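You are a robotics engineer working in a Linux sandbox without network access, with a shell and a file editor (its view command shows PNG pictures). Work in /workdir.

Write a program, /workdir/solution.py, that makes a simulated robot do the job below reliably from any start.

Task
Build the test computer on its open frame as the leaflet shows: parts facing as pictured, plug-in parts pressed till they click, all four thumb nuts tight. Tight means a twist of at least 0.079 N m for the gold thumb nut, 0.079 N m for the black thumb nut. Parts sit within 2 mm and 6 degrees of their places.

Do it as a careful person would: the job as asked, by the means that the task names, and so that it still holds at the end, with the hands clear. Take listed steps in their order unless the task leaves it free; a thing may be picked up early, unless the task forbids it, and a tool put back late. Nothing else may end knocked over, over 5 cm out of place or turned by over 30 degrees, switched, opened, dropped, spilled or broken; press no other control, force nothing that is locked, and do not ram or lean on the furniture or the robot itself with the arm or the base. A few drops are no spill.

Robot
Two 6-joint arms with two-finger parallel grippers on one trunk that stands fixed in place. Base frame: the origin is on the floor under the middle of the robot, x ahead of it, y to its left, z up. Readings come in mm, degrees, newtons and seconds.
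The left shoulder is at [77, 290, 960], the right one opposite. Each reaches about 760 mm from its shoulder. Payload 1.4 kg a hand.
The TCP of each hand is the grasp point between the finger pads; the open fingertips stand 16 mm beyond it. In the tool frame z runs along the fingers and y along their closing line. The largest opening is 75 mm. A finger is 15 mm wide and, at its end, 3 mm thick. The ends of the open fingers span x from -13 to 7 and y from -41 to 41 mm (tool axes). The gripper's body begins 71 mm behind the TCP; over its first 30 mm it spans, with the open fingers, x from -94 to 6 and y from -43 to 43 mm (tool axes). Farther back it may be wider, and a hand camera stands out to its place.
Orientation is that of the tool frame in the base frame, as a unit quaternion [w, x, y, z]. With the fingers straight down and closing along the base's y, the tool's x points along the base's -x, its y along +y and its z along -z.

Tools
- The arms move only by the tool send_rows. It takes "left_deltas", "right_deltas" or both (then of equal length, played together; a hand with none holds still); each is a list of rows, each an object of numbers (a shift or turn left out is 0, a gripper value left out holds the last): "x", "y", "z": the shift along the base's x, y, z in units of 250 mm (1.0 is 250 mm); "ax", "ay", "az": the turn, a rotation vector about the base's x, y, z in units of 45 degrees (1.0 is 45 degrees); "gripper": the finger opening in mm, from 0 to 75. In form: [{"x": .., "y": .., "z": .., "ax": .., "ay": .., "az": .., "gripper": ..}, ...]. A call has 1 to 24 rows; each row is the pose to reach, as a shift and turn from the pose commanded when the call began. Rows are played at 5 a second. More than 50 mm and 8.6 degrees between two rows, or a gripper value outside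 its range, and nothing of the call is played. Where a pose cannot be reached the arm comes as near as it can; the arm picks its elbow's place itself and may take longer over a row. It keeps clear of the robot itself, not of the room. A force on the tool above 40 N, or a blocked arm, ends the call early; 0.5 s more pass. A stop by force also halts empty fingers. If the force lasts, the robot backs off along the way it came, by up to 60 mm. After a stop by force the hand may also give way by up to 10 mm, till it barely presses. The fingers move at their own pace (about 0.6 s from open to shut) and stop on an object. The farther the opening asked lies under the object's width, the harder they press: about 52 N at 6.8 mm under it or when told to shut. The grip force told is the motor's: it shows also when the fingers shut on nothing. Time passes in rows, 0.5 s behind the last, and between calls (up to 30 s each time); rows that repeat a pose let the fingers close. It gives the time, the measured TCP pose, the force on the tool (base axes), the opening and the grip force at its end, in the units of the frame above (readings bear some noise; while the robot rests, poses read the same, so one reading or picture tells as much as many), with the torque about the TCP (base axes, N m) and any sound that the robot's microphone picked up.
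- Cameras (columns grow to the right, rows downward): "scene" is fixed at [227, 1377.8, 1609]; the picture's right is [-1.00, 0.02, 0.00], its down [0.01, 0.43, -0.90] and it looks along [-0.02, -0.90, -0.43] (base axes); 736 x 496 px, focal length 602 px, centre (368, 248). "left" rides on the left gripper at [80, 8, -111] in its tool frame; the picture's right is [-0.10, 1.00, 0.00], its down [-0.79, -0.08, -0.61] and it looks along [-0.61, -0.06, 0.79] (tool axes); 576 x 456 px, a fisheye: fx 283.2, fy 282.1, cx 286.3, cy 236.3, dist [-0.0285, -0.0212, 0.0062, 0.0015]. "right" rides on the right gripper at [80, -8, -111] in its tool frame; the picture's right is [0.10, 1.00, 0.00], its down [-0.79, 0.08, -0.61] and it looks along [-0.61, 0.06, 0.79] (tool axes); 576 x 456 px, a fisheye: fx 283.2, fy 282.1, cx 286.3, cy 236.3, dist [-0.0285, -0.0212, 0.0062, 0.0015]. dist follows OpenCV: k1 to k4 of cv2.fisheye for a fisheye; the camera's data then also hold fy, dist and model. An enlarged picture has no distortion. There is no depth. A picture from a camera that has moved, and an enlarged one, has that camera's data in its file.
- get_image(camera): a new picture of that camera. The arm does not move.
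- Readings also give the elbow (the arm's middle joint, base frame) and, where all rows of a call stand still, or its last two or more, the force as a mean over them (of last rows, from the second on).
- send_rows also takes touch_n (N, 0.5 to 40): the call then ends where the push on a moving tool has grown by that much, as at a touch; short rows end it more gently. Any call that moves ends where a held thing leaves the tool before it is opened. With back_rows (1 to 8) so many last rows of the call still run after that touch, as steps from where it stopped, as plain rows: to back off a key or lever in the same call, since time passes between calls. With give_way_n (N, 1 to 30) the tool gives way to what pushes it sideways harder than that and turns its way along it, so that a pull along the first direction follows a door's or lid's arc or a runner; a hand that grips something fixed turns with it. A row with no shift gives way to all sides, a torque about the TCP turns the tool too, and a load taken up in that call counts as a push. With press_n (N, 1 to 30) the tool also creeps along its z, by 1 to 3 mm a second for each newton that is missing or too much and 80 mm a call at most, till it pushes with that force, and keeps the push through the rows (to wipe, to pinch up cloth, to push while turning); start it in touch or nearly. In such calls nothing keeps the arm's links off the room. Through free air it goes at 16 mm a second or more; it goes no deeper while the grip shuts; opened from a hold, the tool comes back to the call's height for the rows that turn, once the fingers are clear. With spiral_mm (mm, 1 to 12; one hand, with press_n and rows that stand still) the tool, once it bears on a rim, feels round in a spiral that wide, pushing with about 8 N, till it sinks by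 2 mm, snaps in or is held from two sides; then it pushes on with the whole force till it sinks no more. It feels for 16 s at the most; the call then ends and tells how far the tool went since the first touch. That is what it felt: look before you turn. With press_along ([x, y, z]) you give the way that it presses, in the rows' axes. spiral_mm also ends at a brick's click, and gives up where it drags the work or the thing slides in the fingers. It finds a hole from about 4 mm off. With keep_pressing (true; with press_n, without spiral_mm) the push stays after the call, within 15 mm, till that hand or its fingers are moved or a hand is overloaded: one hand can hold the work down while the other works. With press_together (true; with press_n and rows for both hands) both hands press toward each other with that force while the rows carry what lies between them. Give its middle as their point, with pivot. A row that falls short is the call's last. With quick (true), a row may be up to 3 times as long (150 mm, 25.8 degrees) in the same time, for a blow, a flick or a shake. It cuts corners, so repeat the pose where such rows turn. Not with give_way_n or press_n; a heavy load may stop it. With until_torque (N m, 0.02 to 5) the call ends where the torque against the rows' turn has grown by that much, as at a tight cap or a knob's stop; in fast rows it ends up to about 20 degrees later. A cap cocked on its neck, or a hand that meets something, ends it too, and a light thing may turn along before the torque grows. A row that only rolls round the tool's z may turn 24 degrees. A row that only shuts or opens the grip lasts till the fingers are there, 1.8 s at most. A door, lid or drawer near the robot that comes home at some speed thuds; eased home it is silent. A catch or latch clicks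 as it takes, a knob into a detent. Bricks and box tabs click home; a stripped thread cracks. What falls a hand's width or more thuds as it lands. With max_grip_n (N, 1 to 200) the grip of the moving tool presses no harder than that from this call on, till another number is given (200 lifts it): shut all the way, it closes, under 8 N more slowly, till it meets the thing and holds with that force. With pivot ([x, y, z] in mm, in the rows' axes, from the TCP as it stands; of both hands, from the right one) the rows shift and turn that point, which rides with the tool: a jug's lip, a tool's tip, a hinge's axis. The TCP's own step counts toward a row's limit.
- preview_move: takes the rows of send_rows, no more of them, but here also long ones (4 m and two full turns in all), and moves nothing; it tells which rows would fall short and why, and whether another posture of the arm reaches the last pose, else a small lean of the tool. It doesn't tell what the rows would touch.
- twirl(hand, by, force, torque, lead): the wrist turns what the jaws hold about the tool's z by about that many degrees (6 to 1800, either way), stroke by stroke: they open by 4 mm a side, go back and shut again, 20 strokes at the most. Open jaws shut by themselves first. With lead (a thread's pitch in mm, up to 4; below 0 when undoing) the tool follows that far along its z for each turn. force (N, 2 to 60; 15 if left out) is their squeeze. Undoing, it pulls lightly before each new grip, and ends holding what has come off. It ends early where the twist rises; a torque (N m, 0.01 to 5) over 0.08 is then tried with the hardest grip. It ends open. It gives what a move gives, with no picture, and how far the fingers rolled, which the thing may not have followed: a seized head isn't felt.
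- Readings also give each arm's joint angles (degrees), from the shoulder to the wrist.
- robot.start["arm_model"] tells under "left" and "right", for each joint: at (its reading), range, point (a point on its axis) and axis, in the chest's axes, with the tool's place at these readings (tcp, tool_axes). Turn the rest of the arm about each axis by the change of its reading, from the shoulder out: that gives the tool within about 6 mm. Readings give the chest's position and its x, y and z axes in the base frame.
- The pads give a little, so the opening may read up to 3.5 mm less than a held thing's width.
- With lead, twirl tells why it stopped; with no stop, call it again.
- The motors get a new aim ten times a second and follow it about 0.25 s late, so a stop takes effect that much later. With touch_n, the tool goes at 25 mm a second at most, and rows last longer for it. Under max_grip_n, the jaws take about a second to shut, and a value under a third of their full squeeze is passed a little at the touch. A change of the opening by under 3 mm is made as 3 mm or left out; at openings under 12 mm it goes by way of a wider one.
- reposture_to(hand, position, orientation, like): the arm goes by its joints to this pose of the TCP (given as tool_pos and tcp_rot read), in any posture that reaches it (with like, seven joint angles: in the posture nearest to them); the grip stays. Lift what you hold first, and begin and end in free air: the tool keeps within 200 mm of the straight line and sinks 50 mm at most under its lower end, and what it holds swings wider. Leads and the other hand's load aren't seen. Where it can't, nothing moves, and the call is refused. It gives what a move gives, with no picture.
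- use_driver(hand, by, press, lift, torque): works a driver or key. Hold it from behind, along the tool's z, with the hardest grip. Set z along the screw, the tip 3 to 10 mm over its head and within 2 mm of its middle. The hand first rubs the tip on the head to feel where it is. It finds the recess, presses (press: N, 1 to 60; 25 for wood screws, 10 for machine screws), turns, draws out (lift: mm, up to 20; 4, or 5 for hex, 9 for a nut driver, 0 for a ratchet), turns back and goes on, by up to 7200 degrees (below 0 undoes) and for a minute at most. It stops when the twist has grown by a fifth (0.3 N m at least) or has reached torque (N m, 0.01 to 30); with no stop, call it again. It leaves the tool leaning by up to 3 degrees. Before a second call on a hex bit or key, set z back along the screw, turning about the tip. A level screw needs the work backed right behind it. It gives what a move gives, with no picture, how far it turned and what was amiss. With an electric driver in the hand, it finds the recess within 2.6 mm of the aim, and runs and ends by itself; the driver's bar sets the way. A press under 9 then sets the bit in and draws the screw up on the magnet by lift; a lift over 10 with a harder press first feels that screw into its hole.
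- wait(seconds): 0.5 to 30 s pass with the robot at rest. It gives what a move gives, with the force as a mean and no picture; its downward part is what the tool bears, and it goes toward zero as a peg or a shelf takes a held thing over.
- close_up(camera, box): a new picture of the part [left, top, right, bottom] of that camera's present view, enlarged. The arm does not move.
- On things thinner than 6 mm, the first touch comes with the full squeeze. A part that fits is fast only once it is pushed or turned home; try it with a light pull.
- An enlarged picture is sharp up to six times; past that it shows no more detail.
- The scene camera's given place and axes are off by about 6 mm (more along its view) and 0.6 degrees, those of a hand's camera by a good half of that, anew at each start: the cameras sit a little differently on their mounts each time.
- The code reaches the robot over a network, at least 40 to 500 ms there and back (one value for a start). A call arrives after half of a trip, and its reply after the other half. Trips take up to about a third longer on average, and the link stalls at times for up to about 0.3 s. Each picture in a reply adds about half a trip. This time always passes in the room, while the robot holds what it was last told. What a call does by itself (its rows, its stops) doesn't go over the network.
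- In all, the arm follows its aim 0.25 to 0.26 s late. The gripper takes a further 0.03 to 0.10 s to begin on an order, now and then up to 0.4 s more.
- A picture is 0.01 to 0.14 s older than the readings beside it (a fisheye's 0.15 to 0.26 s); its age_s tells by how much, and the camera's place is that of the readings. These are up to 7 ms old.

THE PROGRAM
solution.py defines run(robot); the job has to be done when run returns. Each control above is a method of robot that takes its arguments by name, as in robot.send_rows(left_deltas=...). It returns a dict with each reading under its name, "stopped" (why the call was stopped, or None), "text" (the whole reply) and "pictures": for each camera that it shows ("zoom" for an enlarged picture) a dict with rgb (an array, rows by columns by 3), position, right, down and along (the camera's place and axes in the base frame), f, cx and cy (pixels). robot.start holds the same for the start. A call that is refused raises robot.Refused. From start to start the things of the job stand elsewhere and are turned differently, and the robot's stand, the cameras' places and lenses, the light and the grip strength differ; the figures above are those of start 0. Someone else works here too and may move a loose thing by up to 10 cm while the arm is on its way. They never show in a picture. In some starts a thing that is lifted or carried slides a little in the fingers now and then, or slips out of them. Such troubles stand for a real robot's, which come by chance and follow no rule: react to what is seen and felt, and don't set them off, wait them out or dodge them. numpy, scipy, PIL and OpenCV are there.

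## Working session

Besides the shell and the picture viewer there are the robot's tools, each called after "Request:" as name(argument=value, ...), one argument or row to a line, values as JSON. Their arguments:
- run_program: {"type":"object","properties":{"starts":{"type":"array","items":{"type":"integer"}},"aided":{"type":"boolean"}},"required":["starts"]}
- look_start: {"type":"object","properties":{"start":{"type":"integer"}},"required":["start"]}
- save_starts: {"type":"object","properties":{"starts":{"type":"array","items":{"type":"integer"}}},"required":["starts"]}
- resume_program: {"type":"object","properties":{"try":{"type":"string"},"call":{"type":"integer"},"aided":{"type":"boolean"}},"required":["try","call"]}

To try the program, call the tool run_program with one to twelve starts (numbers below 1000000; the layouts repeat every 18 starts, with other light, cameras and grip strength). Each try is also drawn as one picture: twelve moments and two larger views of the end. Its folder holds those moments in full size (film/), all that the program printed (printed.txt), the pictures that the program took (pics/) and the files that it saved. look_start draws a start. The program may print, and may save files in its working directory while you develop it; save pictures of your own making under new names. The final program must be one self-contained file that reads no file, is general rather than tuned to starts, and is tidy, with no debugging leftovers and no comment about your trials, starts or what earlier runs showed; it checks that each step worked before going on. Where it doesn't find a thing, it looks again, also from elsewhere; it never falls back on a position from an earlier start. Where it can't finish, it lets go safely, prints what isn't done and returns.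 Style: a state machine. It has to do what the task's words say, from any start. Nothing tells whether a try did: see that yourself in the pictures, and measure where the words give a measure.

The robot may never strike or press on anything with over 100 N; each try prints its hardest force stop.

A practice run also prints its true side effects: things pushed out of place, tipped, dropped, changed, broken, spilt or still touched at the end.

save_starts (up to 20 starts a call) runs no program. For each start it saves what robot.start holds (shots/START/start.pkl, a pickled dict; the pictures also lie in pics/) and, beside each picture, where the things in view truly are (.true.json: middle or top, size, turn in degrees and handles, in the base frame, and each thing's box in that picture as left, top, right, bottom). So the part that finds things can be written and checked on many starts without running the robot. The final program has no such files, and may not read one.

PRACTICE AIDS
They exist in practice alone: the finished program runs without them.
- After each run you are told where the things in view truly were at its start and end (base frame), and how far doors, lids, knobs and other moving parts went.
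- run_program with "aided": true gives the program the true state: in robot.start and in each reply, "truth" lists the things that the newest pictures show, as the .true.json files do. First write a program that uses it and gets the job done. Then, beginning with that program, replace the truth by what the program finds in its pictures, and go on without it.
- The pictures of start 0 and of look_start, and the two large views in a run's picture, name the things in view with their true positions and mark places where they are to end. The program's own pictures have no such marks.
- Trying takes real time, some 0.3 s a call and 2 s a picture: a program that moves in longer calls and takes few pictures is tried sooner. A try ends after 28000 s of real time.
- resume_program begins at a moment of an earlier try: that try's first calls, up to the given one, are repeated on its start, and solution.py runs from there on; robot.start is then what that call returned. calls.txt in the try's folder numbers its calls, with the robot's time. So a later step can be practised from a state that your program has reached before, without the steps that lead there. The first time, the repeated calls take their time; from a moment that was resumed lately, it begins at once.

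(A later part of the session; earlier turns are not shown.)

```bash
cd /workdir && cat src/c_vision.py
```

```text
# -------------------------------------------------------------------- shapes

class Solid:
    """A convex body between two polygons with parallel sides."""

    def __init__(self, under, over, colour, frame=None, sharp=True):
        frame = np.eye(4) if frame is None else frame
        under, over = apply(frame, under), apply(frame, over)
        count = len(under)
        index = np.arange(count)
        ahead = np.roll(index, -1)
        self.corners = np.vstack([under, over])
        around = under[ahead] - under + over[ahead] - over
        ends = [np.cross(ring[1] - ring[0], ring[2] - ring[1]) for ring in (under, over)]
        normals = unit(np.vstack([np.cross(around, over - under), *ends]))
        bases = np.vstack([under, under[0], over[0]])
        self.normals = normals * np.sign(((bases - self.corners.mean(0)) * normals).sum(1))[:, None]
        self.offsets = (self.normals * bases).sum(1)
        self.edges = np.concatenate([np.stack(pair, 1) for pair in
                                     ((under, under[ahead]), (over, over[ahead]), (under, over))])
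        self.faces = np.vstack([np.c_[index, np.full(count, count)], np.c_[index, np.full(count, count + 1)],
                                np.c_[index, np.roll(index, 1)]])
        self.soft = np.r_[np.zeros(2 * count, bool), np.full(count, count > 8)]
        self.colour = np.full(3, np.nan) if colour is None else np.array(colour, float)
        self.sharp = sharp


def level(outline, z):
    return np.c_[np.asarray(outline, float), np.full(len(outline), z)]


def oblong(xs, ys, z):
    return level([(xs[0], ys[0]), (xs[1], ys[0]), (xs[1], ys[1]), (xs[0], ys[1])], z)


def prism(outline, zs, colour, frame=None, sharp=True):
    return Solid(level(outline, zs[0]), level(outline, zs[1]), colour, frame, sharp)


def box(xs, ys, zs, colour, frame=None, sharp=True):
    return Solid(oblong(xs, ys, zs[0]), oblong(xs, ys, zs[1]), colour, frame, sharp)


def span(middle, width):
    return middle - width / 2, middle + width / 2


def rod(x, y, diameters, zs, colour, frame=None, sides=16, start=0.0, sharp=True):
    angles = np.radians(start) + np.arange(sides) * 2 * np.pi / sides
    circle = np.c_[np.cos(angles), np.sin(angles)] / 2
    under, over = (level((x, y) + circle * d, z) for d, z in zip(np.broadcast_to(diameters, 2), zs))
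    return Solid(under, over, colour, frame, sharp)


def wall(xs, ys, zs, colour, inward, bevel=(0.0, 0.0)):
    """A wall whose top is bevelled on the side that inward (x, y) points to. bevel: width and depth."""
    limits = np.array([xs, ys], float)
    axis = int(inward[1] != 0)
    far = int(inward[axis] > 0)
    outer, inner = limits[axis, 1 - far], limits[axis, far]
    section = [(outer, zs[0]), (inner, zs[0]), (inner, zs[1] - bevel[1]),
               (inner - inward[axis] * bevel[0], zs[1]), (outer, zs[1])]
    if not bevel[0]:
        return box(xs, ys, zs, colour)
    order = [0, 2, 1] if axis == 0 else [2, 0, 1]
    return Solid(*(level(section, end)[:, order] for end in limits[1 - axis]), colour)


def well(x, y, size, zs, thickness, colour, bevel=(0.0, 0.0)):
    """Four walls round a middle. size: their outer measures."""
    xs, ys = span(x, size[0]), span(y, size[1])
    wx, wy = np.broadcast_to(thickness, 2)
    return [wall((xs[0], xs[0] + wx), ys, zs, colour, (1, 0), bevel),
            wall((xs[1] - wx, xs[1]), ys, zs, colour, (-1, 0), bevel),
            wall(xs, (ys[0], ys[0] + wy), zs, colour, (0, 1), bevel),
            wall(xs, (ys[1] - wy, ys[1]), zs, colour, (0, -1), bevel)]


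class Shape:
    """A thing made of convex solids."""

    def __init__(self, solids):
        self.solids = solids
        counts = np.array([len(s.offsets) for s in solids])
        self.first = np.r_[0, np.cumsum(counts)[:-1]]
        self.normals = np.vstack([s.normals for s in solids])
        self.offsets = np.concatenate([s.offsets for s in solids])
        self.colours = np.repeat([s.colour for s in solids], counts, axis=0)
        drawn = [(s, k) for s, k in zip(solids, self.first) if s.sharp] or [(solids[0], 0)]
        self.edges = np.concatenate([s.edges for s, _ in drawn])
        self.faces = np.vstack([s.faces + k for s, k in drawn])
        self.soft = np.concatenate([s.soft for s, _ in drawn])
        self.corners = np.vstack([s.corners for s in solids])
        self.low, self.high = self.corners.min(0), self.corners.max(0)
        self.middle, self.radius = (self.low + self.high) / 2, norm(self.high - self.low) / 2
        self.centres = np.array([s.corners.mean(0) for s in solids])
        self.radii = np.array([np.linalg.norm(s.corners - s.corners.mean(0), axis=1).max() for s in solids])

    def cast(self, origin, rays):
        """Distance along each ray to the shape, and the face that it meets."""
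        depth, face = np.full(len(rays), np.inf), np.zeros(len(rays), int)
        toward = self.centres - origin
        near = (toward ** 2).sum(1) - (rays @ toward.T) ** 2 <= self.radii ** 2
        for k in np.flatnonzero(near.any(0)):
            solid, chosen = self.solids[k], np.flatnonzero(near[:, k])
            slope = rays[chosen] @ solid.normals.T
            slope[slope == 0] = 1e-12
            reach = (solid.offsets - solid.normals @ origin) / slope
            entering = np.where(slope < 0, reach, -np.inf)
            enter, leave = entering.max(1), np.where(slope > 0, reach, np.inf).min(1)
            hit = (enter < leave) & (enter > 0) & (enter < depth[chosen])
            depth[chosen[hit]] = enter[hit]
            face[chosen[hit]] = self.first[k] + entering[hit].argmax(1)
        return depth, face

    def distance(self, points):
        """Distance of points from the shape, a little short near corners and negative inside."""
        heights = points @ self.normals.T - self.offsets
        return np.maximum.reduceat(heights, self.first, axis=1).min(1)


def joined(things):
    """One shape out of several (shape, pose) pairs."""
    return Shape([Solid(*np.split(solid.corners, 2), solid.colour, frame, solid.sharp)
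                  for shape, frame in things for solid in shape.solids])


def cast(things, origin, rays):
    """Depth, colour, normal and index of what each ray meets among (shape, pose) pairs."""
    depth, which = np.full(len(rays), np.inf), np.full(len(rays), -1)
    colour, normal = np.full((len(rays), 3), np.nan), np.zeros((len(rays), 3))
    for k, (shape, frame) in enumerate(things):
        toward = apply(frame, shape.middle) - origin
        chosen = np.flatnonzero(toward @ toward - (rays @ toward) ** 2 <= shape.radius ** 2)
        if len(chosen):
            reach, face = shape.cast(apply(inverse(frame), origin), rays[chosen] @ frame[:3, :3])
            hit = reach < depth[chosen]
            chosen, face = chosen[hit], face[hit]
            depth[chosen], which[chosen] = reach[hit], k
            colour[chosen], normal[chosen] = shape.colours[face], shape.normals[face] @ frame[:3, :3].T
    return depth, colour, normal, which


# ------------------------------------------------------------------ pictures

def sample(image, pixels):
    """Bilinear samples of an image at pixel positions of any leading shape."""
    flat = np.asarray(pixels, np.float32).reshape(-1, 2)
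    count = len(flat)
    flat = np.vstack([flat, np.zeros((-count % 512, 2), np.float32)]).reshape(-1, 512, 2)
    values = cv2.remap(image, flat, None, cv2.INTER_LINEAR, borderMode=cv2.BORDER_REPLICATE)
    return values.reshape(-1, *image.shape[2:])[:count].reshape(*np.shape(pixels)[:-1], *image.shape[2:])


def tones(rgb):
    """Brightness and two colour axes that do not change with exposure."""
    logs = np.log(np.maximum(rgb, 0) + 12.0)
    red, green, blue = logs[..., 0], logs[..., 1], logs[..., 2]
    return np.stack([(red + green + blue) / 3, red - blue, green - (red + blue) / 2], -1)


def likeness(seen, expected):
    """How well seen colours agree with expected ones, from 0 to 1; one half where none is expected."""
    want = tones(np.nan_to_num(expected, nan=100.0))
    miss = tones(seen) - want
    slack = 0.13 + 0.3 * np.hypot(want[..., 1], want[..., 2])
    dimming = np.where(miss[..., 0] < 0, 0.62, 0.48)
    value = np.exp(-0.5 * ((miss[..., 0] / dimming) ** 2 + (miss[..., 1] ** 2 + miss[..., 2] ** 2) / slack ** 2))
    return np.where(np.isnan(expected[..., 0]), 0.5, value)


class View:
    """A picture, its lens and the camera's pose."""

    def __init__(self, picture, eye=None, gain=(1.0, 1.0, 1.0)):
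        self.rgb = picture["rgb"].astype(np.float32) * np.float32(gain)
        self.size = np.array(self.rgb.shape[1::-1])
        self.focal = np.array([picture["f"], picture.get("fy", picture["f"])], float)
        self.centre = np.array([picture["cx"], picture["cy"]], float) - 0.5
        self.dist = np.array(picture["dist"], float) if "dist" in picture else None
        axes = np.array([picture["right"], picture["down"], picture["along"]], float).T
        self.read = pose(picture["position"], Rotation.from_matrix(axes).as_matrix())
        self.eye = self.read if eye is None else eye
        self.blurs = {}

    def bent(self, angle):
        square = angle * angle
        k = self.dist
        return angle * (1 + square * (k[0] + square * (k[1] + square * (k[2] + square * k[3]))))

    def project(self, points):
        local = (points - self.eye[:3, 3]) @ self.eye[:3, :3]
        if self.dist is None:
            return local[..., :2] / np.maximum(local[..., 2:], 1.0) * self.focal + self.centre
        off = np.hypot(local[..., :1], local[..., 1:2]) + 1e-9
        return local[..., :2] / off * self.bent(np.arctan2(off, local[..., 2:])) * self.focal + self.centre

    def rays(self, pixels):
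        flat = (np.asarray(pixels, float) - self.centre) / self.focal
        if self.dist is None:
            return unit(np.concatenate([flat, np.ones_like(flat[..., :1])], -1)) @ self.eye[:3, :3].T
        off = np.linalg.norm(flat, axis=-1, keepdims=True) + 1e-9
        angle = off.copy()
        for _ in range(6):
            angle = np.minimum(angle + off - self.bent(angle), 1.5)
        return np.concatenate([flat / off * np.sin(angle), np.cos(angle)], -1) @ self.eye[:3, :3].T

    def on_level(self, pixels, height):
        rays = self.rays(pixels)
        return self.eye[:3, 3] + rays * (height - self.eye[2, 3]) / np.minimum(rays[..., 2:], -1e-3)

    def shows(self, pixels, border=3.0):
        inside = ((pixels > border) & (pixels < self.size - 1 - border)).all(-1)
        if self.dist is not None:
            inside &= np.linalg.norm(pixels - self.centre, axis=-1) < 0.97 * self.focal[0] - border
        return inside

    def grain(self, point):
        """Millimetres to a pixel at a point."""
        across = unit(np.cross(point - self.eye[:3, 3], self.eye[:3, 1]))
        return 1.0 / max(norm(self.project(point + across) - self.project(point)), 1e-3)

    def blurred(self, sigma):
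        sigma = max(0.7, round(sigma * 2) / 2)
        if sigma not in self.blurs:
            self.blurs[sigma] = cv2.GaussianBlur(self.rgb, (0, 0), sigma)
        return self.blurs[sigma]


# -------------------------------------------------------------- model fitting

def shaded(colour, normal):
    return colour * np.maximum(0.62 + 0.38 * normal[:, 2:], 0.45)


def points_along(ends, step):
    """Evenly spaced points on a set of edges, with the index of the edge for each."""
    lengths = np.linalg.norm(ends[:, 1] - ends[:, 0], axis=1)
    totals = np.cumsum(lengths)
    marks = np.arange(step / 2, lengths.sum(), step)
    edge = np.minimum(np.searchsorted(totals, marks), len(totals) - 1)
    share = 1 - (totals[edge] - marks) / lengths[edge]
    return ends[edge, 0] + (ends[edge, 1] - ends[edge, 0]) * share[:, None], edge


class Outline:
    """Points on those edges of a shape that a view should show, with the colours on either side."""

    def __init__(self, view, shape, frame, others=(), most=500):
        origin = view.eye[:3, 3]
        facing = shape.normals @ apply(inverse(frame), origin) > shape.offsets
        front = facing[shape.faces]
        ends = shape.edges[np.where(shape.soft, front[:, 0] != front[:, 1], front.any(1))]
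        step = np.linalg.norm(ends[:, 1] - ends[:, 0], axis=1).sum() / 1500 + 0.01
        points = apply(frame, points_along(ends, step)[0])
        points = points[view.shows(view.project(points))]
        self.grain = view.grain(np.median(points, axis=0)) if len(points) else 1e3
        local, edge = points_along(ends, max(3.0 * self.grain, step * len(points) / (3 * most)))
        keep = view.shows(view.project(apply(frame, local)))
        edge, local = edge[keep], local[keep]
        along = unit(ends[edge, 1] - ends[edge, 0])
        points = apply(frame, local)
        reach = np.linalg.norm(points - origin, axis=1)
        across = np.cross(unit(points - origin), along @ frame[:3, :3].T)
        usable = np.linalg.norm(across, axis=1) > 0.2
        across = unit(across)
        sides = np.vstack([points + across * k for k in (-0.03, 0.03, -1.5 * self.grain, 1.5 * self.grain)])
        depth, colour, normal, which = (a.reshape(4, len(points), *a.shape[1:]) for a in
                                        cast([(shape, frame), *others], origin, unit(sides - origin)))
        usable &= (np.abs(depth[:2].min(0) - reach) < 0.6) & (which[:2] == 0).any(0)
        usable &= ~((which[2:] != 0) & (depth[2:] < reach - 3)).any(0)
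        usable &= ~(np.isnan(colour[2:, :, 0]) & (which[2:] == 0)).any(0)
        same = (colour[2] == colour[3]).all(1)
        usable &= ~((colour[0] == colour[1]).all(1) & ((normal[0] * normal[1]).sum(1) > 0.85))
        usable &= ~(same & ((normal[2] * normal[3]).sum(1) > 0.85))
        self.points, self.along, self.across = local[usable], along[usable], across[usable] @ frame[:3, :3]
        self.before, self.after = shaded(colour[2], normal[2])[usable], shaded(colour[3], normal[3])[usable]
        change = np.nan_to_num(self.after - self.before)
        self.signed = (np.linalg.norm(change, axis=1) > 45) & ~same[usable]
        self.toward = unit(change)
        self.weight = np.where(self.signed, 1.0, np.where(same[usable], 0.35, 0.7))
        self.view, self.frame = view, frame

    def in_picture(self):
        """Pixel, direction along the edge and direction across it for each point."""
        points, axes = apply(self.frame, self.points), self.frame[:3, :3]
        pixels = self.view.project(points)
        along = unit(self.view.project(points + 0.1 * self.along @ axes.T) - pixels)
        across = along[:, ::-1] * (1, -1)
        side = self.view.project(points + 0.1 * self.across @ axes.T) - pixels
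        return pixels, along, across * np.sign((across * side).sum(1))[:, None]

    def slopes(self, middle):
        """Pixels that each point moves across its edge for a twist about a middle."""
        points = apply(self.frame, self.points)
        pixels, _, across = self.in_picture()
        slope = np.stack([((self.view.project(points + 0.1 * e) - pixels) * across).sum(1) * 10 for e in np.eye(3)], 1)
        return np.hstack([slope, np.radians(np.cross(points - middle, slope))])

    def strength(self, before, after):
        """How much colours on the two sides of each point look like its edge, from 0 to 1."""
        change = after - before
        size = np.linalg.norm(change, axis=-1)
        size = np.where(self.signed, np.maximum((change * self.toward).sum(-1), 0), size)
        return size / (size + 8.0 + 0.1 * (before + after).mean(-1))

    def profiles(self, offsets, sigma):
        """Edge evidence at the given pixel offsets across each point's edge."""
        pixels, along, across = self.in_picture()
        image = self.view.blurred(sigma)
        pitch = offsets[1] - offsets[0]
        near, far = max(1, round(sigma / pitch)), max(2, round(2.2 * sigma / pitch))
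        stretch = offsets[0] + pitch * np.arange(-far, len(offsets) + far)
        spots = pixels + stretch[:, None, None] * across
        line = sum(sample(image, spots + k * sigma * along) for k in (-1.5, 0, 1.5)) / 3
        count = len(offsets)
        score = self.strength(line[far - near:far - near + count], line[far + near:far + near + count])
        score = score ** 2 * (0.3 + 0.7 * np.sqrt(likeness(line[:count], self.before) *
                                                 likeness(line[2 * far:], self.after)))
        return (score * self.view.shows(spots[far:far + count])).T

    def rate(self, frames, blur):
        """Edge evidence for poses near the outline's own. blur: in millimetres."""
        if len(self.points) < 4:
            return np.zeros(len(frames))
        sigma = min(max(0.8, blur / self.grain), 10.0)
        image = self.view.blurred(sigma)
        across = self.in_picture()[2] * 1.3 * sigma
        pixels = self.view.project(placed(frames, self.points))
        before, after = sample(image, pixels - across), sample(image, pixels + across)
        value = self.strength(before, after) * (0.15 + 0.85 * np.sqrt(
            likeness(before, self.before) * likeness(after, self.after)))
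        return value * self.view.shows(pixels) @ self.weight / (self.weight.sum() + 3)


class Pattern:
    """Points on a shape and round it, with the colours that a view should show there."""

    def __init__(self, view, shape, frame, others=(), across=18):
        origin = view.eye[:3, 3]
        pixels = view.project(apply(frame, np.vstack([shape.corners, shape.edges.mean(1)])))
        margin = 0.1 * np.ptp(pixels, axis=0).max() + 1
        low, high = np.maximum(pixels.min(0) - margin, 0), np.minimum(pixels.max(0) + margin, view.size)
        step = math.sqrt(np.prod(np.maximum(high - low, 1))) / across
        grid = np.stack(np.meshgrid(*(np.arange(a, max(b, a + 1), step) for a, b in zip(low, high))), -1)
        rays = view.rays(grid.reshape(-1, 2))
        depth, colour, normal, which = cast([(shape, frame), *others], origin, rays)
        own = which == 0
        near = cv2.dilate(own.reshape(grid.shape[:2]).astype(np.uint8), np.ones((5, 5))).ravel() > 0
        distance = norm(apply(frame, shape.middle) - origin)
        keep = near & ~np.isnan(colour[:, 0]) & view.shows(grid.reshape(-1, 2))
        keep &= own | (depth > distance - shape.radius)
        depth = np.where(own, depth, np.minimum(depth, distance + shape.radius))
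        self.points = apply(inverse(frame), origin + rays[keep] * depth[keep, None])
        self.colours, self.own = shaded(colour, normal)[keep], own[keep]
        _, kind, counts = np.unique(np.c_[colour, own][keep], axis=0, return_inverse=True, return_counts=True)
        self.weight = 1 / np.sqrt(counts[kind.ravel()] + 6.0)
        self.view = view

    def rate(self, frames):
        """Agreement of the colours for poses near the pattern's own, from 0 to 1."""
        if self.own.sum() < 4:
            return np.zeros(len(frames))
        pixels = self.view.project(placed(frames, self.points))
        value = likeness(sample(self.view.blurred(0.7), pixels), self.colours)
        value = np.where(self.view.shows(pixels), value, 0.3)
        inner, outer = self.weight * self.own, self.weight * ~self.own
        return value @ inner / inner.sum() * np.sqrt((value @ outer + 0.3) / (outer.sum() + 0.4))


def peaks(scores, offsets):
    """Keeps only the local maxima of each profile, at their exact offsets."""
    left, centre, right = scores[:, :-2], scores[:, 1:-1], scores[:, 2:]
    top = (centre > left) & (centre >= right)
    exact = 0.5 * (left - right) / np.minimum(left - 2 * centre + right, -1e-9)
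    return centre * top, offsets[1:-1] + np.clip(exact, -0.5, 0.5) * (offsets[1] - offsets[0])


class Match:
    """The pose of a shape in some views, found from a guess and its covariance (twists about the shape's middle)."""

    def __init__(self, views, shape, guess, covariance, others=(), most=400):
        self.views, self.shape, self.guess, self.others, self.most = views, shape, guess, others, most
        self.middle = apply(guess, shape.middle)
        self.prior = self.covariance = covariance
        self.twist, self.support, self.count = np.zeros(6), 0.0, 0

    @property
    def frame(self):
        return twisted(self.guess, self.middle, self.twist)

    @property
    def surprise(self):
        return math.sqrt(self.twist @ np.linalg.solve(self.prior, self.twist))

    def outlines(self, most):
        found = [Outline(view, self.shape, self.frame, self.others, most) for view in self.views]
        return [outline for outline in found if len(outline.points) >= 4]

    def colouring(self):
        """How well the colours agree at the fitted pose."""
        patterns = [Pattern(view, self.shape, self.frame, self.others) for view in self.views]
        seen = [pattern.own.sum() * 1.0 for pattern in patterns]
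        return sum(p.rate(self.frame[None])[0] * n for p, n in zip(patterns, seen)) / (sum(seen) + 1)

    def solve(self):
        """Searches as widely as the covariance asks for, then draws the shape onto the edges."""
        outlines = self.outlines(120)
        if not outlines:
            return self
        slopes = np.vstack([outline.slopes(self.middle) * outline.grain for outline in outlines])
        doubt = math.sqrt(np.mean((slopes @ self.prior * slopes).sum(1)))
        if doubt < 0.8:
            return self.refine(3.0 * doubt)
        trials = []
        for twist in self.search(outlines, slopes, doubt):
            trial = copy.copy(self)
            trial.twist = twist
            trials.append(trial.refine(1.8))
        return max(trials, key=lambda trial: trial.support - 0.004 * trial.surprise ** 2)

    def search(self, outlines, slopes, doubt):
        """Promising twists, by drawing ever closer samples round the best ones."""
        random = np.random.default_rng(0)
        root = np.linalg.cholesky(self.prior)
        sizes, ways = np.linalg.eigh(root.T @ slopes.T @ slopes @ root / len(slopes))
        root, sizes = root @ ways, np.sqrt(np.maximum(sizes, 1e-6))
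        patterns = [Pattern(outline.view, self.shape, self.guess, self.others) for outline in outlines]
        best, width = np.zeros((1, 6)), 1.3 * doubt
        while True:
            draws = best[random.integers(len(best), size=500)]
            draws = np.vstack([best, draws + random.normal(size=(500, 6)) * np.minimum(width / sizes, 1.3 / len(best) ** 0.3)])
            frames = twisted(self.guess, self.middle, draws @ root.T)
            scores = sum(outline.rate(frames, 0.25 * width) for outline in outlines)
            scores += sum(pattern.rate(frames) for pattern in patterns) * min(width / 2, 1.5)
            scores = scores / len(outlines) - 0.002 * (draws ** 2).sum(1)
            order = np.argsort(-scores)
            best = draws[spaced(draws * sizes, order, 0.45 * width, 8)]
            width *= 0.45
            if width < 0.5:
                close = order[scores[order] > 0.88 * scores.max()]
                return draws[spaced(draws * sizes, close if len(close) else order, 1.5, 2)] @ root.T

    def refine(self, reach):
        """Draws the shape onto the edges that lie within a reach in millimetres."""
        prior = np.linalg.inv(self.prior)
        while True:
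            outlines = self.outlines(self.most)
            if not outlines:
                self.support, self.count, self.covariance = 0.0, 0, self.prior
                return self
            lines = []
            for outline in outlines:
                wide = max(reach / outline.grain, 3.0)
                offsets = np.linspace(-wide - 1, wide + 1, int(min(4 * wide, 40)) // 2 * 2 + 5)
                scores = outline.profiles(offsets, max(0.8, min(wide / 6, 0.5 / outline.grain)))
                lines.append((outline.slopes(self.middle + self.twist[:3]), *peaks(scores, offsets), outline.weight, wide))
            step = np.zeros(6)
            for narrow in (0.6, 0.6, 0.45, 0.45, 0.3, 0.3, 0.25):
                information, pull, found, total = prior.copy(), -prior @ self.twist, 0.0, 0.0
                for rows, scores, places, weight, wide in lines:
                    width = max(narrow * wide, 0.9)
                    chance = scores * np.exp(-0.5 * ((places - (rows @ step)[:, None]) / width) ** 2)
                    mass = chance.sum(1)
                    target = (chance * places).sum(1) / (mass + 1e-12)
                    trust = weight * mass / (mass + 0.05)
                    scale = min(1.0, 40.0 / weight.sum()) * trust / (0.7 * width) ** 2
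                    information += (rows.T * scale) @ rows
                    pull += rows.T @ (scale * target)
                    found, total = found + trust.sum(), total + weight.sum()
                step = np.linalg.solve(information, pull)
            self.twist = self.twist + step
            self.support, self.count, self.covariance = found / total, int(total), np.linalg.inv(information)
            finest = 3.0 * min(outline.grain for outline in outlines)
            if reach <= finest:
                return self
            reach = max(reach / 2.2, 0.9 * finest)
```

```bash
cd /workdir && cat src/d_models.py src/e_world.py
```

```text
# -------------------------------------------------------------------- models
# A part's axes are those of the finished computer: x away from the viewer of the leaflet, y to the left, z up.

FINGER = (40, 42, 44)
TIP = 16.0
FINGER_LEVELS = ((TIP, -5.9, 0.1, 2.8), (-11.3, -29.7, 0.9, 7.6), (-52.0, -65.4, 3.5, 24.5))


def hand_model(opening):
    """Fingers and gripper body in the tool frame."""
    solids = [box((-94, 7), (-43, 43), (-86, -62), None, sharp=False),
              rod(-44, 0, 58, (-166, -86), None, sides=10, sharp=False)]
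    for side in (1, -1):
        rings = [oblong((back, 6.6), (side * (opening / 2 + inner), side * (opening / 2 + outer)), z)
                 for z, back, inner, outer in FINGER_LEVELS]
        solids += [Solid(rings[0], rings[1], FINGER), Solid(rings[1], rings[2], FINGER),
                   box((-94, 7), sorted((side * (opening / 2 + 3), side * (opening / 2 + 25))), (-66, -52), None,
                       sharp=False)]
    return Shape(solids)


GREEN, SILVER, WHITE, BLACK = (38, 80, 50), (150, 152, 148), (168, 166, 152), (42, 43, 42)
BLUE, RED, GREY, PITCH = (52, 92, 150), (135, 42, 38), (58, 60, 60), (18, 18, 18)
BRASS, COPPER, SNOW, TRAY = (140, 118, 58), (176, 111, 68), (212, 215, 205), (138, 137, 126)
BEVEL = (1.2, 1.2)
CPU_AT, STUD_SPREAD, HOLE_SPREAD = (16.0, -12.0), 42.0, 78.0


def threaded_stud(x, y, zs, colour, width, start):
    """A hexagonal spacer with a pointed thread on it. zs: foot, shoulder and tip."""
    return [rod(x, y, width, zs[:2], colour, sides=6, start=start),
            rod(x, y, 4.1, (zs[1], zs[2] - 1.4), SILVER, sides=10),
            rod(x, y, (4.1, 2.0), (zs[2] - 1.4, zs[2]), SILVER, sides=10)]


def board_model():
    """Origin: the middle of the top face."""
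    x, y = CPU_AT
    solids = [box((-85, 85), (-85, 85), (-1.6, 0), GREEN), box((61.5, 85.4), (-59.7, 44.2), (0, 28.2), SILVER),
              box(span(x, 41), span(y, 41), (0, 2.9), WHITE), box(span(x, 32.8), span(y, 32.8), (0, 3), (105, 94, 62)),
              prism([(x - 20.6, y + 20.6), (x - 13.4, y + 20.6), (x - 20.6, y + 13.4)], (0, 5.1), (150, 58, 50)),
              *well(-13, 53, (26.5, 26.5), (0, 4.8), 3, BLACK, BEVEL), box(span(-13, 25), span(53, 25), (0, 1), GREY),
              *well(16, 76, (91.8, 8.3), (0, 10.3), 3, BLUE, BEVEL), box(span(16, 90), span(76, 6), (0, 1), BLUE),
              *well(-4, -76, (56.8, 14.8), (0, 10.9), 3.1, WHITE, BEVEL), box(span(-4, 55), span(-76, 12), (0, 1), WHITE)]
    solids += [box(span(53.1, 7.3), span(-44 + 11 * k, 7.3), (0, 4.2), GREY) for k in range(7)]
    solids += [rod(36 + 9 * k, 55, 6.4, (0, 7.9), SILVER, sides=10) for k in range(3)]
    for slot in (-44, -63):
        solids += well(slot, 0, (8.3, 139.7), (0, 6.9), 3, BLACK, BEVEL)
        solids.append(box(span(slot, 6), span(0, 138), (0, 1), PITCH))
    for side in (1, -1):
        solids += threaded_stud(x, y + side * STUD_SPREAD, (0, 5.9, 19.6), (110, 112, 110), 8.6, 0)
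        solids.append(wall(span(x, 46.8), span(y + side * 21.9, 3), (0, 5.5), WHITE, (0, -side), BEVEL))
        for end in (1, -1):
            solids += [wall(span(x + end * 21.9, 3), span(y + side * 17.2, 12.4), (0, 5.5), WHITE, (-end, 0), BEVEL),
                       rod(end * HOLE_SPREAD, side * HOLE_SPREAD, 9.5, (0, 0.05), SILVER),
                       rod(end * HOLE_SPREAD, side * HOLE_SPREAD, 4.6, (0, 0.08), (85, 88, 85))]
    return Shape(solids)


def processor_model():
    def cut(half, corner):
        return [(half, half), (corner - half, half), (-half, half - corner), (-half, -half), (half, -half)]

    stripe = [(-16.6, 5.7), (-5.7, 16.6), (-9.4, 16.6), (-16.6, 9.4)]
    return Shape([prism(cut(20, 7), (0, 1.6), GREEN), prism(cut(18.5, 7.3), (1.6, 4.7), SILVER),
                  prism(stripe, (4.7, 4.75), (165, 60, 54))])


def contact_frame_model():
    solids = well(0, 0, (54, 54), (0, 7), 8, RED, BEVEL)
    for side in (1, -1):
        solids += [box((-9, 9), span(side * 38.5, 25), (0, 7), RED),
                   rod(0, side * STUD_SPREAD, 4.7, (6.9, 7.03), (50, 22, 20))]
    return Shape(solids)


PLATE_TOP, BOARD_ON_FRAME = 10.6, (0.0, 20.0, 22.2)


def frame_model():
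    """Origin: on the bench under the middle of the plate."""
    arc = np.radians(np.linspace(0, 90, 4))
    arc = 8 * np.c_[np.cos(arc), np.sin(arc)]
    outline = np.vstack([arc @ rz(90 * k)[:2, :2].T + np.multiply(corner, (92, 112))
                         for k, corner in enumerate(((1, 1), (-1, 1), (-1, -1), (1, -1)))])
    z = PLATE_TOP
    solids = [prism(outline, (4.6, z), (60, 61, 61)), box((-88, 88), (-108, 108), (0, 4.6), None, sharp=False),
              *well(35, -101, (76.8, 13.9), (z, z + 22), 3, (170, 94, 44), BEVEL),
              box(span(35, 75), span(-101, 12), (z, z + 1), (80, 46, 28)),
              *well(-62, -99, (22.7, 22.7), (z, z + 5.2), 3, WHITE, BEVEL)]
    for x in (-HOLE_SPREAD, HOLE_SPREAD):
        for y in (-HOLE_SPREAD, HOLE_SPREAD):
            solids += threaded_stud(x, BOARD_ON_FRAME[1] + y, (z, z + 10, z + 19.3), BRASS, 9.8, 30)
    return Shape(solids)


def nut_model(colour):
    return Shape([rod(0, 0, 13.7, (0, 13.7), colour), rod(0, 0, (13.7, 10.2), (13.7, 15), colour)])


def heat_sink_model():
    pins = [box(span(4.5 * i, 2.1), span(4.5 * j, 2.1), (4.8, 17.9), (42, 70, 115))
            for i in range(-2, 3) for j in range(-2, 3)]
    return Shape([box((-10, 10), (-10, 10), (0, 4.8), (26, 44, 76)), *pins])


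def button_model():
    foot, body = (-7.2, 7.2), (-8, 8)
    return Shape([Solid(oblong(foot, foot, 0), oblong(body, body, 0.8), BLACK), box(body, body, (0.8, 17.1), BLACK),
                  rod(0, 0, 12.5, (17.1, 21.1), (46, 108, 60))])


def memory_model():
    section = [(-3.5, 8), (3.5, 8), (3.5, 31.9), (2.3, 33.1), (-2.3, 33.1), (-3.5, 31.9)]
    return Shape([Solid(*(level(section, y)[:, [0, 2, 1]] for y in (-64.5, 64.5)), (94, 72, 140)),
                  box((-0.7, 0.7), (-66.5, 66.5), (0, 8), None), box((-3.7, 3.7), (33, 63), (28.2, 33.2), SNOW),
                  box((-3.6, 3.6), (10, 50.2), (12.2, 26.6), SNOW)])


def power_model():
    cans = [rod(-15.1 - 9.4 * k, 1.2, 7.2, (4, 22), SILVER, pose(axes=ry(90)), sides=10) for k in range(3)]
    return Shape([box((-25, 25), (-4, 4), (0, 11.3), WHITE), box((-23.9, 23.9), (-3.9, -2), (11.3, 37.8), (175, 148, 50)),
                  box((-21.3, 1), (-2, 4.2), (11.4, 36.5), GREY), *cans])


def drive_model():
    return Shape([box((-35, 35), (-3.5, 3.5), (0, 100), (70, 126, 130)),
                  box((-35.3, -20.1), (-3.8, 3.8), (94.3, 100.1), SNOW),
                  box((-28.2, 28.2), (-3.55, 0), (31.5, 79.6), SNOW),
                  box((-28.2, 28.2), (-3.55, 0), (79.6, 92), (225, 125, 45))])


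def card_model():
    return Shape([box((-72, 70.2), (-0.8, 0.8), (9.3, 68), (128, 60, 62)), box((-42.5, 42.5), (-0.8, 0.8), (0, 9.3), None),
                  box((-66, 43.5), (0.8, 15.9), (16.2, 66), BLACK), box((70.2, 71.2), (-1.8, 17), (9.6, 77.4), SILVER),
                  box((57, 70.2), (0.8, 12.1), (24, 52.6), (42, 74, 125))])


CRADLE_AT = (-34.0, 0.0, 28.0)


def cooler_model():
    x = CRADLE_AT[0]
    solids = [box((-18.5, 18.5), (-18.5, 18.5), (0, 13), COPPER),
              box((-17.9, 17.9), (-39.9, 39.9), (35.5, 103.8), (140, 142, 143)),
              box((-17.9, 17.9), (-39.9, 39.9), (103.8, 105.8), GREY),
              *well(x, 0, (31.8, 86.6), (26, 46), 3, BLACK, BEVEL), box(span(x, 31.8), (-43.3, 43.3), (26, 28), BLACK)]
    for side in (1, -1):
        solids += [rod(11 * k, side * 26, 6.6, (105.8, 107.9), COPPER, sides=8, start=22.5) for k in (-1, 0, 1)]
        solids.append(box((-14, 14), sorted((side * 9, side * 29)), (13, 35.5), None, sharp=False))
    return Shape(solids)


def fan_model():
    """Origin: the fan's middle. The grille faces -x."""
    face = pose((-12.5, 0, 0), ry(-90))
    screws = [rod(i * 35.4, j * 35.4, 6, (0, 0.5), SILVER, face, sides=10) for i in (1, -1) for j in (1, -1)]
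    return Shape([box((-12.5, 12.5), (-40, 40), (-40, 40), (46, 48, 48)), rod(0, 0, 27.6, (0, 1), SILVER, face), *screws])


def board_tray_model():
    """Origin: on the bench under the middle of the mainboard."""
    return Shape([box((-192.9, 73), (-104, 104), (0, 4), TRAY), box((-65, 65), (-65, 65), (4, 19.5), None, sharp=False),
                  box(span(-150, 22), span(60, 22), (4, 16), TRAY),
                  *(box(span(-150, 24), span(-35 + side * 28.3, 15.5), (4, 16), TRAY) for side in (1, -1))])


HOLDERS = {"near memory": (-115.2, 30, 8.3, 140, 12), "far memory": (-72.3, 30, 8.3, 140, 12),
           "power": (-93.2, -87.2, 57.3, 15, 13.2), "drive": (32, -33, 77, 14.3, 24.4),
           "card": (52, -97.3, 92, 8.3, 12.3), "fan": (-11.2, 60, 32, 87, 15.8), "cooler": (102, 60, 44, 44, 14.7)}


def rack_model():
    """The tray with the upright holders. Origin: on the bench under its middle."""
    solids = [box((-141, 141), (-119.7, 119.7), (0, 4), TRAY)]
    for x, y, length, width, height in HOLDERS.values():
        solids += well(x, y, (length, width), (4, height), 3, TRAY, BEVEL)
    return Shape(solids)


# ------------------------------------------------------- what is known, and how well

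class Belief:
    """A Kalman filter over the arms' calibration and the poses of all things."""

    def __init__(self):
        self.covariance = np.zeros((0, 0))
        self.members = []

    def enrol(self, member, covariance):
        size = len(self.covariance)
        member.slot = slice(size, size + len(covariance))
        self.covariance = np.pad(self.covariance, (0, len(covariance)))
        self.members.append(member)
        self.reset(member, covariance)

    def reset(self, member, covariance):
        self.covariance[member.slot] = self.covariance[:, member.slot] = 0.0
        self.covariance[member.slot, member.slot] = covariance

    def loosen(self, member, covariance):
        self.covariance[member.slot, member.slot] += covariance

    def rows(self, member, block):
        result = np.zeros((len(block), len(self.covariance)))
        result[:, member.slot] = block
        return result

    def doubt(self, rows):
        return rows @ self.covariance @ rows.T

    def learn(self, rows, prior, value, posterior):
        """Takes in what has been learnt of a quantity: its prior covariance, its value and its new covariance."""
        gain = np.linalg.solve(prior, rows @ self.covariance).T
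        change = gain @ value
        for member in self.members:
            member.correct(change[member.slot])
        self.covariance -= gain @ (prior - posterior) @ gain.T
        self.covariance = (self.covariance + self.covariance.T) / 2


class Posture:
    """Joint readings and the direction in which each joint moved last."""

    def __init__(self, q, trend):
        self.q, self.trend = np.array(q, float), np.array(trend, float)


class Calibration:
    """Where a hand and its camera truly are for given joint readings."""

    STAND, JOINTS, DRIFT, MOUNT = slice(0, 6), slice(6, 36), slice(30, 36), slice(36, 42)
    WANDER = np.array([0.07, 0.1, 0.12, 0.25, 0.2, 0.2])
    SPREAD = np.concatenate([(1.0, 1.0, 2.0, 0.15, 0.15, 0.15), (0.5, 0.8, 1.5, 3.0, 1.8, 2.0),
                             (0.2, 0.4, 0.3, 0.6, 1.2, 0.3), (0.01, 0.6, 1.0, 3.0, 5.0, 12.0),
                             (0.08, 0.05, 0.03, 0.05, 0.06, 0.05), WANDER, (3.0, 3.0, 3.5, 0.35, 0.35, 0.5)])
    USUAL = np.array([0.0, 30.0, 80.0, 50.0, 90.0, 0.0])

    def __init__(self, chain, mount, belief):
        self.chain, self.mount, self.belief = chain, mount, belief
        self.values = np.zeros(len(self.SPREAD))
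        belief.enrol(self, np.diag(self.SPREAD ** 2))

    def correct(self, change):
        self.values = self.values + change

    def terms(self, posture):
        """Each joint's error is made of an offset, a scale error, sag, backlash and a slow drift."""
        points, hinges, tool = self.chain.links(posture.q)
        weight = (np.cross(UP, apply(tool, (-35.0, 0.0, -95.0)) - points) * hinges).sum(1) / 300
        return np.hstack([np.eye(6), np.diag((posture.q - self.USUAL) / 50), np.diag(weight),
                          np.diag(posture.trend), np.eye(6)])

    def stand(self):
        return twisted(np.eye(4), self.chain.base, self.values[self.STAND])

    def errors(self, posture):
        return self.terms(posture) @ self.values[self.JOINTS]

    def tool(self, posture):
        return self.stand() @ self.chain.tool(posture.q + self.errors(posture))

    def eye(self, posture):
        return self.tool(posture) @ twisted(self.mount, self.mount[:3, 3], self.values[self.MOUNT])

    def tool_rows(self, posture, point):
        """How the hand's twist about a point depends on the filter's state."""
        points, hinges, _ = self.chain.links(posture.q + self.errors(posture))
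        points, hinges = apply(self.stand(), points), hinges @ self.stand()[:3, :3].T
        block = np.zeros((6, len(self.values)))
        block[:, self.STAND] = lever(pose(points[0]), point)
        block[:, self.JOINTS] = np.vstack([np.radians(np.cross(hinges, point - points)).T, hinges.T]) @ self.terms(posture)
        return self.belief.rows(self, block)

    def eye_rows(self, posture, point):
        rows = self.tool_rows(posture, point)
        rows[:, self.slot][:, self.MOUNT] = lever(pose(self.eye(posture)[:3, 3], self.tool(posture)[:3, :3]), point)
        return rows

    def wander(self, distance):
        """Lets the drift forget itself over a distance (degrees) that the joints have moved."""
        keep = math.exp(-distance / 60.0)
        index = np.arange(self.slot.start, self.slot.stop)[self.DRIFT]
        covariance = self.belief.covariance
        covariance[index] *= keep
        covariance[:, index] *= keep
        covariance[index, index] += (1 - keep ** 2) * self.WANDER ** 2
        self.values[self.DRIFT] *= keep

    def exact(self, tool, trend=np.zeros(6)):
        """Joint readings at which the hand truly has a pose."""
        true = q = self.chain.joints(inverse(self.stand()) @ tool)
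        for _ in range(3):
            q = true - self.errors(Posture(q, trend))
        return q

    def leeway(self, tools):
        """Degrees of room that the joints have at many true poses."""
        true = self.chain.joints(inverse(self.stand()) @ tools)
        offsets, scales = self.values[self.JOINTS].reshape(5, 6)[:2]
        return np.minimum(leeway(true - offsets - scales * (true - self.USUAL) / 50), 2.0 * (true[..., 2] - 14.5))


class Thing:
    """A thing on the bench or in a hand. Its pose is kept in the world, or in the tool frame while it is held."""

    def __init__(self, name, kind, belief):
        self.name, self.kind, self.shape, self.belief = name, kind, kind.shape, belief
        self.local, self.hand = None, None
        belief.enrol(self, np.zeros((6, 6)))

    @property
    def pose(self):
        return self.local if self.hand is None else self.hand.tool @ self.local

    @property
    def middle(self):
        return apply(self.pose, self.shape.middle)

    def put(self, local, covariance, hand=None):
        self.local, self.hand = local, hand
        self.belief.reset(self, covariance)

    def correct(self, change):
        if self.local is not None:
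            self.local = twisted(self.local, apply(self.local, self.shape.middle), change)

    def rows(self, point):
        """How the thing's twist about a point depends on the filter's state."""
        if self.hand is None:
            return self.belief.rows(self, lever(pose(self.middle), point))
        own = self.belief.rows(self, lever(pose(self.middle, self.hand.tool[:3, :3]), point))
        return own + self.hand.calibration.tool_rows(self.hand.posture, point)
```

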